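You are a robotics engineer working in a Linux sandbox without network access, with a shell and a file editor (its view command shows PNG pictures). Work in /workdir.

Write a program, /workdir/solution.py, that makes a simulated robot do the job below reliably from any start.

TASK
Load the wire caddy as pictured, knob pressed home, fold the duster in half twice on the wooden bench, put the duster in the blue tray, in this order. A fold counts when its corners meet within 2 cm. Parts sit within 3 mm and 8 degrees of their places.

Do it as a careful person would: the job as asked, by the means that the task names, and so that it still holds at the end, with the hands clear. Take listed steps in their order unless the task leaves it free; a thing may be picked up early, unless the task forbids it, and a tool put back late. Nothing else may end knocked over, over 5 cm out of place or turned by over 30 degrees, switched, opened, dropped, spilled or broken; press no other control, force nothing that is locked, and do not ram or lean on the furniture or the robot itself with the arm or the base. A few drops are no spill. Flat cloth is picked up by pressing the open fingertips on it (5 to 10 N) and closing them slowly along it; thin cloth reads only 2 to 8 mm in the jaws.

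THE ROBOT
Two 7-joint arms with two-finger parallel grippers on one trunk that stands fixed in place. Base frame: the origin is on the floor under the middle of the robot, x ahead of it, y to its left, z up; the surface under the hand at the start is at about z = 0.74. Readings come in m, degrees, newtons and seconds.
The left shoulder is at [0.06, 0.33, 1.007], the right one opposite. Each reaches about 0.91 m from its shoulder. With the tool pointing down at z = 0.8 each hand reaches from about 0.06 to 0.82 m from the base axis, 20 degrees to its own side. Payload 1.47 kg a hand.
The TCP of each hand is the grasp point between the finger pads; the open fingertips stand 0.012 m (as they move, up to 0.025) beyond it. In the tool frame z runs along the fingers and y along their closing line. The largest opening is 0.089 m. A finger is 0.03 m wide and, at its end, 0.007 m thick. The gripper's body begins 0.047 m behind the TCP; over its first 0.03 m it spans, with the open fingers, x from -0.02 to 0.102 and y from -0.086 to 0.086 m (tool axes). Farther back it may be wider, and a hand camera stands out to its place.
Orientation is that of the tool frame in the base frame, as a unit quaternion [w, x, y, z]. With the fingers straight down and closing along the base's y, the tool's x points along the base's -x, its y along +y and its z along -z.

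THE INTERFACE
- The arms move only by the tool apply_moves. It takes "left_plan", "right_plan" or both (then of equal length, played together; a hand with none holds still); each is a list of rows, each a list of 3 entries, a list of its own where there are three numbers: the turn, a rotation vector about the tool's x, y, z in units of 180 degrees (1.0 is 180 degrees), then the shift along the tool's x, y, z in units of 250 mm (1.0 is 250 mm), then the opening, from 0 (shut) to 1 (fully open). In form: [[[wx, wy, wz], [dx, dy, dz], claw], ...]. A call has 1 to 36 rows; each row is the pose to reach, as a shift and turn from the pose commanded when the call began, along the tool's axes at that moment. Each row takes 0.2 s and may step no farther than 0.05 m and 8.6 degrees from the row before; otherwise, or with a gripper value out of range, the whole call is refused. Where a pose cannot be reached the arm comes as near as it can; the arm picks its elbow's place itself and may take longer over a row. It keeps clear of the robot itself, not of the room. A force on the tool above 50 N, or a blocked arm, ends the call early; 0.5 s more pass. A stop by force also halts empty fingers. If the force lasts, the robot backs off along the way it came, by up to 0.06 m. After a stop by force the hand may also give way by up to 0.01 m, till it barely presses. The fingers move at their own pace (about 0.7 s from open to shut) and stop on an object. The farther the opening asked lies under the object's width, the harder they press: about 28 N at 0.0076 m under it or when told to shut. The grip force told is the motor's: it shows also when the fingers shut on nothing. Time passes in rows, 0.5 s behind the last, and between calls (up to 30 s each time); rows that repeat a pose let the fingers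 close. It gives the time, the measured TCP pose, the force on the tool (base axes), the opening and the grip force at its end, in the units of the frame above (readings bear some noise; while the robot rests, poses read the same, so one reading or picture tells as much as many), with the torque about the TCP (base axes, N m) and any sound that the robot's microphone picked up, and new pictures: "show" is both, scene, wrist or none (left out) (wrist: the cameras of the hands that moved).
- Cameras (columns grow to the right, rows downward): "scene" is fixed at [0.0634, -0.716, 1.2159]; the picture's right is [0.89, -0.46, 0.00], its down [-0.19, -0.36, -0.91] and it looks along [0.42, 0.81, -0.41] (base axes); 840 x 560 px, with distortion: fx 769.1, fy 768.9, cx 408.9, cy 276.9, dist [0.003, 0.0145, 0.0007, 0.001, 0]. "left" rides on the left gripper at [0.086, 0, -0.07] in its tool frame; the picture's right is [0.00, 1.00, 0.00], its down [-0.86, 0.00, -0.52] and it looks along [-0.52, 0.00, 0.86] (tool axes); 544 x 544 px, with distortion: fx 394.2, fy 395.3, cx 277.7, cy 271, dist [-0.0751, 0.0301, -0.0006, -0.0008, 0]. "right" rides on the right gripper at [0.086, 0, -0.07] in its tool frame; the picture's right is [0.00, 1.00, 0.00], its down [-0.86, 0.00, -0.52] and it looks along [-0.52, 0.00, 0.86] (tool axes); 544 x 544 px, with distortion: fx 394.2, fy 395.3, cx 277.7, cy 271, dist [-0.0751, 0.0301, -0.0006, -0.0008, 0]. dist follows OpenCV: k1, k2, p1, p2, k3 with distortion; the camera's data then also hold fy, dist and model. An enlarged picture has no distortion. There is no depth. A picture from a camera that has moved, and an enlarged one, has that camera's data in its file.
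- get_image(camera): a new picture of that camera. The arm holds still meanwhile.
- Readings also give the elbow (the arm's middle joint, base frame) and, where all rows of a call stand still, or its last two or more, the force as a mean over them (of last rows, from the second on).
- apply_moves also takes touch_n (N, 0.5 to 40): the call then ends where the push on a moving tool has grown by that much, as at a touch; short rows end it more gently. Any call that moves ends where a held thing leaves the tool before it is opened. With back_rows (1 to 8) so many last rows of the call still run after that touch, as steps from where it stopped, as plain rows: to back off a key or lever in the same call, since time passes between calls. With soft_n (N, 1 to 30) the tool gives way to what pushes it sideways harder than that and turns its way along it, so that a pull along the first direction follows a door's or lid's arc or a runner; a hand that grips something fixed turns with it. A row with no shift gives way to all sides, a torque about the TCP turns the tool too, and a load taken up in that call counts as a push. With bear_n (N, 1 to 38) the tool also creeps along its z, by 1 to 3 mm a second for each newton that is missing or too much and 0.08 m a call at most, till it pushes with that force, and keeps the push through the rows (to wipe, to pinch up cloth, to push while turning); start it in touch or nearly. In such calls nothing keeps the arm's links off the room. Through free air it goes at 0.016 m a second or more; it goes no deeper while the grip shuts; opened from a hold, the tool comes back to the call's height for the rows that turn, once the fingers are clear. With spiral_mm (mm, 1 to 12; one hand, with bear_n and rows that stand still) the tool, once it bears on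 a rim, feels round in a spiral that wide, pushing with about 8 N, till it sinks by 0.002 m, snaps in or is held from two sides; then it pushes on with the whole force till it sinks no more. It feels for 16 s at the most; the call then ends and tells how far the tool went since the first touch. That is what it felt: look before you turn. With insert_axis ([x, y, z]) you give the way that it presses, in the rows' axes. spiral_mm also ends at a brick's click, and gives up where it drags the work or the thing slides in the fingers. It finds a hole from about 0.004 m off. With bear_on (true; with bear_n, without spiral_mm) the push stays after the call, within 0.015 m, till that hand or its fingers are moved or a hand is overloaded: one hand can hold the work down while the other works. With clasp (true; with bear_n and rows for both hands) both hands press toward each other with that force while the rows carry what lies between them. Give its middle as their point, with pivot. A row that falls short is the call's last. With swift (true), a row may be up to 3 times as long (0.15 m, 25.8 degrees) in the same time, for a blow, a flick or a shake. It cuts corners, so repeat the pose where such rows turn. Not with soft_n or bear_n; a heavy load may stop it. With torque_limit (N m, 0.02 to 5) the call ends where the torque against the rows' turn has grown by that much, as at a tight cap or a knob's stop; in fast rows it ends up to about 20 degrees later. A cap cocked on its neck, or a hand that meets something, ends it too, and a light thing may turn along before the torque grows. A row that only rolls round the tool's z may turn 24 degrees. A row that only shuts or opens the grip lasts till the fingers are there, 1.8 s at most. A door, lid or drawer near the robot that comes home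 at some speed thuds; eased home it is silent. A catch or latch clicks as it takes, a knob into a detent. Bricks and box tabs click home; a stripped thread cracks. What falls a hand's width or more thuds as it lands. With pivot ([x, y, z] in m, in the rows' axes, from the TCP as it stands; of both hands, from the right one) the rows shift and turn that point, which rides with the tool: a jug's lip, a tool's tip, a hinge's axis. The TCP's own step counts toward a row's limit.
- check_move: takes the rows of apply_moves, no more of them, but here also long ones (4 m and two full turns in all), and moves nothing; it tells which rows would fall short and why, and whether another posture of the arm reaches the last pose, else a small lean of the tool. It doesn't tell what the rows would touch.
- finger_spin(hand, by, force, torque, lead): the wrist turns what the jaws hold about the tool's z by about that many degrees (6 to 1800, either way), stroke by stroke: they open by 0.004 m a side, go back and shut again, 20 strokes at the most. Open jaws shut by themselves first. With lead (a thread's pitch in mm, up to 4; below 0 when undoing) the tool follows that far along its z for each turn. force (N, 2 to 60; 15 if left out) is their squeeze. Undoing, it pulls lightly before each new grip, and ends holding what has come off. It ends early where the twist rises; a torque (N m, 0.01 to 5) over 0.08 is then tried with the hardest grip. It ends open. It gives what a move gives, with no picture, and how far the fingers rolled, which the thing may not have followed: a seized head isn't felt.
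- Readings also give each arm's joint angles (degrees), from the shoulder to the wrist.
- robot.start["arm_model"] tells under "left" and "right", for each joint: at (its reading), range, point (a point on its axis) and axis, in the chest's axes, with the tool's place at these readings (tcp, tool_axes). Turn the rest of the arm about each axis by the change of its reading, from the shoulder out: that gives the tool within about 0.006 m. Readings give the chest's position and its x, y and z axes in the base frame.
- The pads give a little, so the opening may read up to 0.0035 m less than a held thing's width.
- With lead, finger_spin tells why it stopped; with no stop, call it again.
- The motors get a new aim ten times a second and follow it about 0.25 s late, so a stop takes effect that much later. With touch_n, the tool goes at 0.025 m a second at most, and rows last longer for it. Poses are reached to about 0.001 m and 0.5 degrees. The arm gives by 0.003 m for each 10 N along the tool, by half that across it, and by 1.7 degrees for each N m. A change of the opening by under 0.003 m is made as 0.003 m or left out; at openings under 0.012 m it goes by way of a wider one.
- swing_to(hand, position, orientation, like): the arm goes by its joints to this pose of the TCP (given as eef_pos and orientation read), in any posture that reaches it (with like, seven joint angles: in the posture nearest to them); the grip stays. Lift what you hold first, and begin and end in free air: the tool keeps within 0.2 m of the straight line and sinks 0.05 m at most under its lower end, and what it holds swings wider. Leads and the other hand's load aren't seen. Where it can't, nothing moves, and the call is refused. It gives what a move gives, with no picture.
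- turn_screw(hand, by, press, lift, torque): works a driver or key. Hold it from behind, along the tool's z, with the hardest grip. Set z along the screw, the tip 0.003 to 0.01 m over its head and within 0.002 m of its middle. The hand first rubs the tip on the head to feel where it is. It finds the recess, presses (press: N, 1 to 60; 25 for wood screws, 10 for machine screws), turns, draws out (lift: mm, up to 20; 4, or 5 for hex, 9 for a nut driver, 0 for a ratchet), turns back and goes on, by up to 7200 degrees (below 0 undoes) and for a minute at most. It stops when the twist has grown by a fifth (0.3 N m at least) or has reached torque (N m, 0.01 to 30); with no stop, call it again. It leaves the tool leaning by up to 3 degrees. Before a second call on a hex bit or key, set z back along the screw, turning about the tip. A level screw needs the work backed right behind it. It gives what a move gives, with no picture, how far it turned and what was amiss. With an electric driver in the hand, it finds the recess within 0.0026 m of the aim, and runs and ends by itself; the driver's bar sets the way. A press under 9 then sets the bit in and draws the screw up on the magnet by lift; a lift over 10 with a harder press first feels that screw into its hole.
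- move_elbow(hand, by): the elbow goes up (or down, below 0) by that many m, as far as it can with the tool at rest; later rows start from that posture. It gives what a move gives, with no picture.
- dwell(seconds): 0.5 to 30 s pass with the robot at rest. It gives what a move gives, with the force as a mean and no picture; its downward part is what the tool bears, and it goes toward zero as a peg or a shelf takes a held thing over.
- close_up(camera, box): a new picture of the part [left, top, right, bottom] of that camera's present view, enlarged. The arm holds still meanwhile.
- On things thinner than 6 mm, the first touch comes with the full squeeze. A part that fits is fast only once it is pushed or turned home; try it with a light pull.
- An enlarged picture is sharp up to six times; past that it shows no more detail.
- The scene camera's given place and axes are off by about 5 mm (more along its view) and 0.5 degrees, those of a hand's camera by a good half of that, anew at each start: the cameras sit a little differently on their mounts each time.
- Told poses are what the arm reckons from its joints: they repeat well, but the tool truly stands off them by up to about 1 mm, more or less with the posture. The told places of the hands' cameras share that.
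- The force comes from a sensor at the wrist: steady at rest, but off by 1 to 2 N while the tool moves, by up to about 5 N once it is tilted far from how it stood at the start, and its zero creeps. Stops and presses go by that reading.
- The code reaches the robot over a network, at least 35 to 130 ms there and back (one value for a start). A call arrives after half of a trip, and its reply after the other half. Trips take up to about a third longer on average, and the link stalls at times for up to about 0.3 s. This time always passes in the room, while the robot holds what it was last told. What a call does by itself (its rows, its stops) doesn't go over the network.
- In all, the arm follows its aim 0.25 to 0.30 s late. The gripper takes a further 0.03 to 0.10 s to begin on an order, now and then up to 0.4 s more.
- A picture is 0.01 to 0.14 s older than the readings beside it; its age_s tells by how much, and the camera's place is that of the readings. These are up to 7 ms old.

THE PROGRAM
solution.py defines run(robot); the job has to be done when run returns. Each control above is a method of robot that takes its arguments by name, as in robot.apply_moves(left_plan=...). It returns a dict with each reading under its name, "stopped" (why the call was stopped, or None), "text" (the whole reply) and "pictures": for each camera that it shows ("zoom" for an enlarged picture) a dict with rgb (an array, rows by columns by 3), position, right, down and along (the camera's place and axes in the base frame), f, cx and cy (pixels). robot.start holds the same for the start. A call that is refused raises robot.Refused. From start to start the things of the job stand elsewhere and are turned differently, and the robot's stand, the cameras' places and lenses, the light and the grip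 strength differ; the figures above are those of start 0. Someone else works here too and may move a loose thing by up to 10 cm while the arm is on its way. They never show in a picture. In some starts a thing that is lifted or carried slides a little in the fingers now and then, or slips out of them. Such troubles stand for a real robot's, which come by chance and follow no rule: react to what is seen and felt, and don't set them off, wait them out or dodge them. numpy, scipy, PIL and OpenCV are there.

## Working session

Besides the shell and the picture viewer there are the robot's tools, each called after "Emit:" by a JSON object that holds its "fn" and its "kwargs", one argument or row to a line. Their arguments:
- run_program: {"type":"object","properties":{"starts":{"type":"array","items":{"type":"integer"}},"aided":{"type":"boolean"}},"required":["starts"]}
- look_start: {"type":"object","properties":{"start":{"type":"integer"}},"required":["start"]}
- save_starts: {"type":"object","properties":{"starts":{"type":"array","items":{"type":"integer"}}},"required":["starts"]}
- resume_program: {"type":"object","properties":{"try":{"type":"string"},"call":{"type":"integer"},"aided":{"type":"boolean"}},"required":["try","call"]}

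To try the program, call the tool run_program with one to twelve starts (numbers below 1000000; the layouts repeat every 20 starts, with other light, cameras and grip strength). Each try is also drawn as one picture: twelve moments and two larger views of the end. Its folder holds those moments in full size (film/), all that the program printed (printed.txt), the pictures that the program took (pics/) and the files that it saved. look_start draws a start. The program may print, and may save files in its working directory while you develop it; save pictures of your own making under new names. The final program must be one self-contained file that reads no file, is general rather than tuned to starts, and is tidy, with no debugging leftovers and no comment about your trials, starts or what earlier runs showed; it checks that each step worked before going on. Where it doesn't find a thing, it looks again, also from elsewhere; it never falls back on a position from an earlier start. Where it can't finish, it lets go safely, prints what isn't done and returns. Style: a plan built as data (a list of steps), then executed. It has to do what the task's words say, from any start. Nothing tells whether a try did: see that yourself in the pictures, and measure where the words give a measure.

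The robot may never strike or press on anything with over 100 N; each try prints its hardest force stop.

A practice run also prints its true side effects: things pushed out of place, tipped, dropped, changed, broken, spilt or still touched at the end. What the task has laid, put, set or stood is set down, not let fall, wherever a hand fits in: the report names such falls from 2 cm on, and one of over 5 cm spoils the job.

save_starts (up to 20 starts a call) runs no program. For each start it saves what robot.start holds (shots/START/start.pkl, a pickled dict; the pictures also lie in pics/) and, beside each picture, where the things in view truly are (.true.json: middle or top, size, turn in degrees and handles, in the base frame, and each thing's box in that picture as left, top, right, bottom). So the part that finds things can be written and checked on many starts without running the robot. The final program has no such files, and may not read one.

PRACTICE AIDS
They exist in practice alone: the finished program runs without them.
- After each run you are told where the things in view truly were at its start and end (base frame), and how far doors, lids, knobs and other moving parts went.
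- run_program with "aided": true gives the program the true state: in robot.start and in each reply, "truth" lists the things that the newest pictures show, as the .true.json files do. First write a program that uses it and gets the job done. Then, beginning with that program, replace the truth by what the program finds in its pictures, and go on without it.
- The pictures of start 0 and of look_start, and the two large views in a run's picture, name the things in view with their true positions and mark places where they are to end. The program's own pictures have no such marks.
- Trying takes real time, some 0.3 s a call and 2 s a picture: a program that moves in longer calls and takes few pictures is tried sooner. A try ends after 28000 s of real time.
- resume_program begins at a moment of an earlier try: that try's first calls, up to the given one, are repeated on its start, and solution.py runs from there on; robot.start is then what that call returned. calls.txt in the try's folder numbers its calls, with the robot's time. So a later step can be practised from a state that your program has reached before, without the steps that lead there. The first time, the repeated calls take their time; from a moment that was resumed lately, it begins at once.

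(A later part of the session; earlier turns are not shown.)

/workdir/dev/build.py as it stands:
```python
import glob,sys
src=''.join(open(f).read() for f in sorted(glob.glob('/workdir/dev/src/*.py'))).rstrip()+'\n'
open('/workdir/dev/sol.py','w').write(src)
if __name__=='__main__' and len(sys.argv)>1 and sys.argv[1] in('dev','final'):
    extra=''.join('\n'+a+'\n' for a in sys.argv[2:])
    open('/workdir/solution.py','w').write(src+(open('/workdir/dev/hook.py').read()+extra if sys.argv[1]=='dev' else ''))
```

```bash
cd /workdir/dev && ls && python3 build.py final && wc -l ../solution.py && awk 'length>120' ../solution.py | head; tail -60 ../solution.py
```

```text
a1.py
a2.py
a3.py
ba.pkl
ba.py
build.py
cs.py
data.py
exp.py
exp_fold2.py
exp_fold2b.py
f2.py
f3.py
f4.py
f5.py
fing.pkl
fingers_fit.py
fingers_fit2.py
g1.py
g2.py
h1.py
hook.py
hv.py
k1.py
k2.py
k3.py
k4.py
k5.py
k6.py
knobs.pkl
knobs_r.pkl
lg.py
lib0.py
mo.py
mv.py
off.py
pk.py
pv.py
qs.py
rs.py
sl.py
sm.py
sol.py
src
src_016
src_041
src_043
src_048
t1.py
t10.py
t11.py
t12.py
t13.py
t14.py
t15.py
t16.py
t17.py
t2.py
t3.py
t4.py
t5.py
t6.py
t7.py
t8.py
t9.py
v0.py
vw.py
x_e1.py
x_f2.py
x_far.py
x_m1.py
x_m2.py
x_m3.py
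x_m4.py
x_m5.py
x_n1.py
x_r1.py
x_r2.py
x_res.py
x_s2.py
x_s3.py
x_scoop.py
x_t1.py
x_t2.py
x_t3.py
x_t3r.py
x_t4.py
zm.py
1907 ../solution.py
# ---------------------------------------------------------------- the plan

Step = namedtuple("Step", "title worker action arguments attempts")
RED_END, MIDDLE, PLAIN_END = 1, 0, -1

PLAN = [
    Step("find the caddy", "loader", "find_jig", (), 2),
    Step("red reel at the red end", "loader", "load", ("red reel", RED_END, 0.0), 6),
    Step("black reel in the middle", "loader", "load", ("black reel", MIDDLE, 0.0), 6),
    Step("blue reel at the plain end", "loader", "load", ("blue reel", PLAIN_END, 0.0), 6),
    Step("yellow reel on the red one", "loader", "load", ("yellow reel", RED_END, REEL_HEIGHT), 6),
    Step("green reel on the black one", "loader", "load", ("green reel", MIDDLE, REEL_HEIGHT), 6),
    Step("orange reel on the blue one", "loader", "load", ("orange reel", PLAIN_END, REEL_HEIGHT), 6),
    Step("top bar over the posts", "loader", "load", ("top bar", MIDDLE, 2 * REEL_HEIGHT), 6),
    Step("knob on the middle post", "loader", "load", ("knob", MIDDLE, 2 * REEL_HEIGHT + Bar.height), 6),
    Step("knob pressed home", "loader", "press_knob", (MIDDLE, 2 * REEL_HEIGHT + Bar.height), 3),
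    Step("duster spread flat", "folder", "spread", (), 6),
    Step("duster folded once", "folder", "fold_once", (), 9),
    Step("duster folded twice", "folder", "fold_twice", (), 7),
    Step("duster in the tray", "folder", "put_in_tray", (), 5),
    Step("duster seen folded in the tray, hands clear", "folder", "check_tray", (), 3),
]


def get_ready(rig):
    """Brings both arms into their usual postures, looking down, and calibrates their cameras."""
    for side, xy in (("right", (0.52, -0.33)), ("left", BENCH_LOOKOUTS[0])):
        rig.swing(side, camera_over(point(xy, BOARD_Z), 0.48, -90 if side == "left" else -180, 8))
        rig.calibrate(side)


def attempt(step, worker, refusal):
    """Tries a step once. Gives None if it has worked, or else what went wrong, with the hands free again."""
    try:
        getattr(worker, step.action)(*step.arguments)
        return None
    except (Setback, refusal) as setback:
        with suppress(Setback, refusal):
            worker.recover()
        return setback


def run(robot):
    rig = Rig(robot)
    get_ready(rig)
    loader = Loader(rig)
    workers = {"loader": loader, "folder": Folder(rig, loader)}
    index, setbacks = 0, Counter()
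    while index < len(PLAN):
        step = PLAN[index]
        setback = attempt(step, workers[step.worker], robot.Refused)
        if setback is None:
            index += 1
            continue
        setbacks[step] += 1
        index -= isinstance(setback, Undone)
        if setbacks[step] >= step.attempts:
            print(f"Stopped, because {setback}. Not done: " + "; ".join(rest.title for rest in PLAN[index:]) + ".")
            return
    print("The caddy is loaded, and the duster lies folded in the tray.")
```

```bash
cd /workdir && cp -r dev/src dev/src_052 && cp solution.py dev/solution_052.py && python3 -c "import ast;ast.parse(open('solution.py').read())" && python3 -m pyflakes solution.py 2>&1 | head; sed -n 1,420p solution.py
```

```text
python3.13: No module named pyflakes
"""Loads the wire caddy, folds the duster in half twice and lays it in the blue tray.

Everything is found with the two hand cameras. Lengths are in metres, angles in degrees.
"""
from collections import Counter, namedtuple
from contextlib import suppress
from itertools import product

import cv2
import numpy as np
from scipy import ndimage
from scipy.spatial.transform import Rotation

BENCH_Z = 0.740
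BOARD_Z = 0.751
BOARD_HALF = np.array([0.135, 0.150])
BOARD_FROM_CADDY = np.array([0.0, 0.105, 0.0])
CADDY_HALF = np.array([0.098, 0.032])
CADDY_DECK = 0.012
LEAFLET_BEHIND_CADDY = 0.06
BENCH_END_FROM_BOARD = 0.39
POST_PITCH = 0.066
POST_RADIUS = 0.004
POST_TOPS = {1: 0.0755, 0: 0.085, -1: 0.0755}
REEL_RADIUS, REEL_HEIGHT = 0.022, 0.024
KNOB_RADIUS, KNOB_HEIGHT = 0.010, 0.017
BAR_HALF = np.array([0.080, 0.011, 0.007])

SHOULDERS = {"left": np.array([0.06, 0.33]), "right": np.array([0.06, -0.33])}
FULL_WIDTH = 0.0888
FINGER_HALF = 0.014
CAMERA_AT = np.array([0.0864, 0.0, -0.0704])
CAMERA_AXES = np.array([[0, 1, 0], [-0.85594, 0, -0.51707], [-0.51707, 0, 0.85594]]).T
DOWN = np.diag([-1.0, 1.0, -1.0])
X, Y, Z = np.eye(3)
NOWHERE = np.zeros((0, 3))


class Setback(Exception):
    """One attempt at a step did not work; the step may be tried again."""


class Undone(Setback):
    """What the step before should have left is not there; that step has to be done again."""


# ---------------------------------------------------------------- geometry

class Pose:
    """A frame: its origin and its axes (as columns)."""

    def __init__(self, at, axes=np.eye(3)):
        self.at = np.array(at, float)
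        self.axes = np.array(axes, float)

    def out(self, points):
        return np.asarray(points) @ self.axes.T + self.at

    def into(self, points):
        return (np.asarray(points) - self.at) @ self.axes

    def __mul__(self, inner):
        return Pose(self.out(inner.at), self.axes @ inner.axes)

    def inverse(self):
        return Pose(self.into(np.zeros(3)), self.axes.T)

    def moved(self, shift):
        return Pose(self.at + shift, self.axes)

    def at_height(self, z):
        return Pose([self.at[0], self.at[1], z], self.axes)

    def at_least(self, z):
        return self.at_height(max(z, self.at[2]))

    @property
    def tilt(self):
        return np.degrees(np.arccos(np.clip(self.axes[2, 2], -1, 1)))

    @property
    def lying(self):
        return 50 < self.tilt < 150


def turn(vector):
    """The rotation matrix of a rotation vector in degrees."""
    return Rotation.from_rotvec(np.radians(vector)).as_matrix()


def turn_vector(matrix):
    return np.degrees(Rotation.from_matrix(matrix).as_rotvec())


def unit(vector):
    return vector / (np.linalg.norm(vector, axis=-1, keepdims=True) + 1e-12)


def length(vector):
    return np.linalg.norm(vector, axis=-1)


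def wrap(angle):
    return (angle + 180) % 360 - 180


def square_to(angle):
    """The heading nearest to straight ahead among those square or parallel to this one."""
    return wrap(4 * angle) / 4


def heading(vector):
    return np.degrees(np.arctan2(vector[1], vector[0]))


def toward(angle):
    return np.array([np.cos(np.radians(angle)), np.sin(np.radians(angle)), 0.0])


def point(xy, z):
    return np.array([xy[0], xy[1], z])


def lean_of(axis):
    """The shortest rotation vector that takes the vertical into this axis."""
    if length(axis[:2]) < 1e-9:
        return X * (0 if axis[2] > 0 else 180)
    return unit(np.cross(Z, axis)) * np.degrees(np.arccos(np.clip(axis[2], -1, 1)))


def pointing(direction, tilt):
    """The lean that tilts the fingers toward a level direction."""
    return np.cross(direction, Z) * tilt


def tool_axes(yaw, lean=np.zeros(3)):
    """Fingers down, the camera on the side opposite to the heading yaw, then leaned."""
    return turn(lean) @ turn(Z * yaw) @ DOWN


def yaw_and_lean(axes):
    lean = lean_of(-axes[:, 2])
    return heading(-(turn(-lean) @ axes)[:, 0]), lean


def tip_reach(width):
    """How far the fingertips stand beyond the TCP at this opening."""
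    return np.interp(width, [0, 0.008, 0.022, 0.0448, 0.0668, 0.0888],
                     [0.0242, 0.025, 0.025, 0.0237, 0.0194, 0.0122])


def box_corners(low, high):
    return np.array([[x, y, z] for x in (low[0], high[0]) for y in (low[1], high[1]) for z in (low[2], high[2])])


def box_distance(points, low, high):
    """Distance of points from a box, below zero inside it."""
    beyond = np.maximum(np.subtract(low, points), np.subtract(points, high))
    return length(np.maximum(beyond, 0)) + np.minimum(beyond.max(-1), 0)


def finger_boxes(width):
    """The fingers and their links, as boxes in the tool frame."""
    gap, tip = width / 2, tip_reach(width)
    boxes = []
    for y0, y1, half, z0, z1 in ((gap, gap + 0.011, FINGER_HALF, tip - 0.040, tip),
                                 (gap - 0.003, gap + 0.024, 0.017, tip - 0.075, tip - 0.038)):
        boxes += [((-half, y0, z0), (half, y1, z1)), ((-half, -y1, z0), (half, -y0, z1))]
    return boxes


# ---------------------------------------------------------------- pictures

BENCH_CHROMA = np.array([0.28, 0.0])


def chroma_of(rgb):
    """Warmth and greenness of each pixel; shade changes neither."""
    r, g, b = np.moveaxis(np.log(rgb + 2.0), -1, 0)
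    return np.stack([r - b, g - (r + b) / 2], -1)


def white_balance(rgb):
    """Channel gains that give the bench, the commonest brownish thing in view, its usual colour."""
    pixels = cv2.blur(rgb.astype(np.float32), (5, 5))[::4, ::4].reshape(-1, 3)
    pixels = pixels[(pixels[:, 1] > 50) & (pixels[:, 1] < 150)]
    chroma, centre = chroma_of(pixels), BENCH_CHROMA
    near = np.ones(len(pixels), bool)
    for radius in (0.25, 0.2, 0.12, 0.08, 0.06):
        closer = length(chroma - centre) < radius
        if closer.sum() > 50:
            near, centre = closer, np.median(chroma[closer], 0)
    warm, green = BENCH_CHROMA - centre
    gain = np.exp([warm / 2, green, -warm / 2])
    return (gain * 88 / np.median(pixels[near, 1] * gain[1])).astype(np.float32)


def sample(image, uv):
    flat = np.asarray(uv, np.float32).reshape(-1, uv.shape[-2], 2)
    values = cv2.remap(image, flat[..., 0], flat[..., 1], cv2.INTER_LINEAR, borderValue=0)
    return values.reshape(uv.shape[:-1] + image.shape[2:])


class View:
    """A hand camera's picture, with the camera's place and the fingers masked out."""

    def __init__(self, picture, tool, mount, width, gain, board=None):
        self.tool, self.camera, self.board = tool, tool * mount, board
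        self.focal = np.array([picture["f"], picture["fy"]])
        self.centre = np.array([picture["cx"], picture["cy"]])
        self.distortion = np.array(picture["dist"], float)
        self.rgb = cv2.GaussianBlur(picture["rgb"].astype(np.float32) * gain, (0, 0), 0.7)
        smooth = cv2.GaussianBlur(self.rgb, (0, 0), 1.0)
        self.hue, self.saturation, self.value = cv2.split(cv2.cvtColor(smooth, cv2.COLOR_RGB2HSV))
        self.warmth, self.greenness = np.moveaxis(chroma_of(smooth), -1, 0)
        relative = np.log(smooth + 15)
        across, down = (cv2.Sobel(relative, cv2.CV_32F, *order) / 8 for order in ((1, 0), (0, 1)))
        self.grain = np.dstack([(across ** 2 - down ** 2).sum(2), (2 * across * down).sum(2)])
        self.free = np.zeros(self.hue.shape, np.float32)
        self.free[4:-4, 4:-4] = 1
        if width is not None:
            for low, high in finger_boxes(width):
                self.hide(tool.out(box_corners(np.subtract(low, 0.0008), np.add(high, 0.0008))))

    def hide(self, points):
        cv2.fillConvexPoly(self.free, cv2.convexHull(np.int32(self.project(points))), 0)

    def project(self, points):
        local = self.camera.into(points)
        xy = np.clip(local[..., :2] / np.maximum(local[..., 2:], 1e-3), -1.5, 1.5)
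        x, y, r = xy[..., 0], xy[..., 1], (xy ** 2).sum(-1)
        k1, k2, p1, p2, k3 = self.distortion
        radial = 1 + r * (k1 + r * (k2 + r * k3))
        return self.centre + self.focal * np.stack([x * radial + 2 * p1 * x * y + p2 * (r + 2 * x * x),
                                                    y * radial + 2 * p2 * x * y + p1 * (r + 2 * y * y)], -1)

    def on_plane(self, uv, z):
        """Where the rays through these pixels meet the level plane at height z."""
        flat = ((np.asarray(uv, float) - self.centre) / self.focal).reshape(-1, 1, 2)
        xy = cv2.undistortPoints(flat, np.eye(3), self.distortion).reshape(np.shape(uv))
        rays = np.concatenate([xy, np.ones_like(xy[..., :1])], -1) @ self.camera.axes.T
        return self.camera.at + rays * (z - self.camera.at[2]) / np.minimum(rays[..., 2:], -1e-3)

    def sees(self, points):
        """Which points are in the picture, and behind neither the fingers nor the board's edge."""
        seen = sample(self.free, self.project(points)) > 0.5
        if self.board is None:
            return seen
        eye, points = self.board.into(self.camera.at), self.board.into(points)
        crossing = eye + (points - eye) * eye[2] / (eye[2] - points[:, 2:])
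        return seen & ((points[:, 2] > -0.002) | np.any(abs(crossing[:, :2]) > BOARD_HALF, 1))

    def coloured(self, hue, spread, saturation, value=25):
        return ((abs(wrap(self.hue - hue)) < spread) & (self.saturation > saturation) & (self.value > value))


class Map:
    """A square piece of a level plane as one view shows it; rows run along x, columns along y."""

    def __init__(self, view, middle, half, z, cell):
        self.cell, self.z = cell, z
        self.origin = np.array(middle[:2]) - half
        steps = np.arange(0, 2 * half, cell)
        self.points = np.stack(np.broadcast_arrays(self.origin[0] + steps[:, None], self.origin[1] + steps, z), -1)
        self.uv = view.project(self.points)
        self.seen = sample(view.free, self.uv) > 0.5

    def of(self, image):
        return sample(image.astype(np.float32), self.uv) * self.seen

    def disc(self, radius):
        size = 2 * int(round(radius / self.cell)) + 1
        return cv2.getStructuringElement(cv2.MORPH_ELLIPSE, (size, size))

    def patches(self, mask, thinnest=0.0, gaps=0.0):
        """The outlines of the mask's connected patches, as xy points, the largest first."""
        mask = cv2.morphologyEx(np.uint8(mask), cv2.MORPH_CLOSE, self.disc(gaps / 2))
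        mask = cv2.morphologyEx(mask, cv2.MORPH_OPEN, self.disc(thinnest / 2))
        found = cv2.findContours(mask, cv2.RETR_EXTERNAL, cv2.CHAIN_APPROX_NONE)[0]
        return [self.origin + outline[:, 0, ::-1] * self.cell
                for outline in sorted(found, key=cv2.contourArea, reverse=True) if len(outline) > 8]


def area_of(outline):
    return cv2.contourArea(np.float32(outline))


def rectangle_of(outline):
    """Middle, heading of the long side, and (long, short) size of the smallest rectangle round xy points."""
    middle, size, angle = cv2.minAreaRect(np.float32(outline * 1000))
    return np.array(middle) / 1000, angle + 90 * (size[1] > size[0]), np.array(sorted(size)[::-1]) / 1000


# ---------------------------------------------------------------- fitting known shapes to edges
# A shape is a function of the eye's place in the shape's own frame. It gives the edges that
# show from there, as an array of (point, direction) pairs.

def line_edge(start, end, count):
    start, end = np.array(start, float), np.array(end, float)
    return np.stack([np.linspace(start, end, count), np.tile(unit(end - start), (count, 1))], 1)


def ring_edge(centre, radius, count):
    angles = np.arange(count) * 2 * np.pi / count
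    spokes = np.stack([np.cos(angles), np.sin(angles), 0 * angles], 1)
    return np.stack([centre + radius * spokes, np.cross(Z, spokes)], 1)


def hole_edge(centre, radius):
    return ring_edge(centre, radius, 14) * [[1], [-1]]


def rim_edge(z, radius, count, eye, whole):
    """A drum's rim: all of it, or the arc on the eye's side."""
    ring = ring_edge(Z * z, radius, count)
    return ring if whole else ring[ring[:, 0, :2] @ eye[:2] > radius ** 2]


def flank_edges(centre, radius, low, high, count, eye):
    side = unit(np.cross(Z, eye - centre)) * radius
    return [line_edge(centre + side + Z * high, centre + side + Z * low, count),
            line_edge(centre - side + Z * low, centre - side + Z * high, count)]


def face_edges(half, z, counts, margin):
    (x, y), (nx, ny) = half[:2], counts
    return [line_edge((s * (margin - x), -s * y, z), (s * (x - margin), -s * y, z), nx) for s in (1, -1)] + \
           [line_edge((s * x, s * (margin - y), z), (s * x, s * (y - margin), z), ny) for s in (1, -1)]


def reel_shape(eye):
    edges = []
    for z in (REEL_HEIGHT / 2, -REEL_HEIGHT / 2):
        facing = eye[2] / z > 1
        edges.append(rim_edge(z, REEL_RADIUS, 48 if facing else 36, eye, facing))
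        if facing:
            edges.append(hole_edge(Z * z, 0.0045))
    return np.concatenate(edges)


def knob_shape(eye):
    half, bevel = KNOB_HEIGHT / 2, 0.0014
    edges = flank_edges(np.zeros(3), KNOB_RADIUS, 0.002 - half, half - 0.003, 6, eye)
    edges.append(rim_edge(-half, KNOB_RADIUS, 28, eye, eye[2] < -half))
    flat = ring_edge(Z * half, KNOB_RADIUS - bevel, 28)
    if unit(eye)[2] > 0.6:
        edges.append(flat)
    elif eye[2] > half:
        edges += [flat[flat[:, 0, :2] @ eye[:2] < 0], rim_edge(half - bevel, KNOB_RADIUS, 28, eye, False)]
    else:
        edges.append(rim_edge(half - bevel, KNOB_RADIUS, 28, eye, False))
    if unit(eye)[2] < -0.3:
        edges.append(hole_edge(Z * -half, 0.0038))
    return np.concatenate(edges)


def bar_shape(eye):
    holes = [hole_edge(point((k * POST_PITCH, 0), BAR_HALF[2]), 0.0044) for k in (-1, 0, 1)]
    return np.concatenate(face_edges(BAR_HALF, BAR_HALF[2], (24, 6), 0.003) + holes)


def caddy_shape(eye):
    edges = face_edges(CADDY_HALF, CADDY_DECK, (24, 10), 0.006)
    for post, top in POST_TOPS.items():
        edges += flank_edges(X * post * POST_PITCH, POST_RADIUS, CADDY_DECK + 0.015, top - 0.006, 10, eye)
    return np.concatenate(edges)


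def finger_shape(eye):
    """The open fingers' outline, about the camera's nominal place."""
    y = FULL_WIDTH / 2
    edges = np.concatenate([line_edge((0.011, y, 0.01012), (-0.010, y, 0.01012), 12),
                            line_edge((-0.01396, y, 0.007), (-0.01396, y, -0.028), 18),
                            line_edge((0.01339, y + 0.0065, 0.01245), (0.01339, y + 0.0035, 0.01245), 3),
                            line_edge((0.01339, y + 0.0092, 0.0005), (0.01339, y + 0.0092, 0.0105), 6),
                            line_edge((0.01339, y + 0.01019, -0.019), (0.01339, y + 0.01019, -0.006), 7)])
    return np.concatenate([edges, edges * [[1, -1, 1], [-1, 1, -1]]]) - [CAMERA_AT, np.zeros(3)]


def edges_in(view, shape, pose):
    """A shape's edge points that the view shows: own coordinates, pixels and normals."""
    edges = shape(pose.into(view.camera.at))
    uv = view.project(pose.out(edges[:, 0]))
    along = unit(view.project(pose.out(edges[:, 0] + 1e-4 * edges[:, 1])) - uv)
    seen = view.sees(pose.out(edges[:, 0]))
    return edges[seen, 0], uv[seen], along[seen, ::-1] * [-1, 1], seen.mean()


def edge_match(view, uv, normals):
    """From 0 to 1: how well the picture's edges run through these pixels, square to the normals."""
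    doubled = np.stack([normals[:, 0] ** 2 - normals[:, 1] ** 2, 2 * normals[:, 0] * normals[:, 1]], -1)
    grain = sample(view.grain, uv)
    strength = np.sqrt(length(grain))
    aligned = np.maximum((unit(grain) * doubled).sum(-1), 0) ** 4
    return (aligned * strength / (strength + 0.025)).mean(-1)


def rate(view, shape, pose):
    _, uv, normals, share = edges_in(view, shape, pose)
    return edge_match(view, uv, normals) * min(1.0, share / 0.7) if len(uv) > 10 else 0.0


def slide_onto_edges(view, shape, pose, reach):
    """The pose shifted level by up to reach to where the edges match best, with its rating."""
    _, uv, normals, share = edges_in(view, shape, pose)
    if len(uv) <= 10:
        return 0.0, pose
    pixels = reach * view.focal[0] / length(pose.at - view.camera.at)
    steps = np.arange(-pixels, pixels + 1, 1.5)
    shifts = np.stack(np.meshgrid(steps, steps), -1).reshape(-1, 1, 2)
    match = edge_match(view, uv + shifts, normals)
    best = view.on_plane(view.project(pose.at) + shifts[match.argmax(), 0], pose.at[2])
    return match.max() * min(1.0, share / 0.7), Pose(best, pose.axes)


def edge_offsets(view, uv, normals, reach):
    """How far along each normal the strongest edge lies, and how much it can be trusted."""
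    steps = np.arange(-reach, reach + 0.01, 0.25)
    line = uv[:, None] + normals[:, None] * steps[:, None]
    ahead, behind = (sample(view.rgb, line + side * normals[:, None]) for side in (0.75, -0.75))
```

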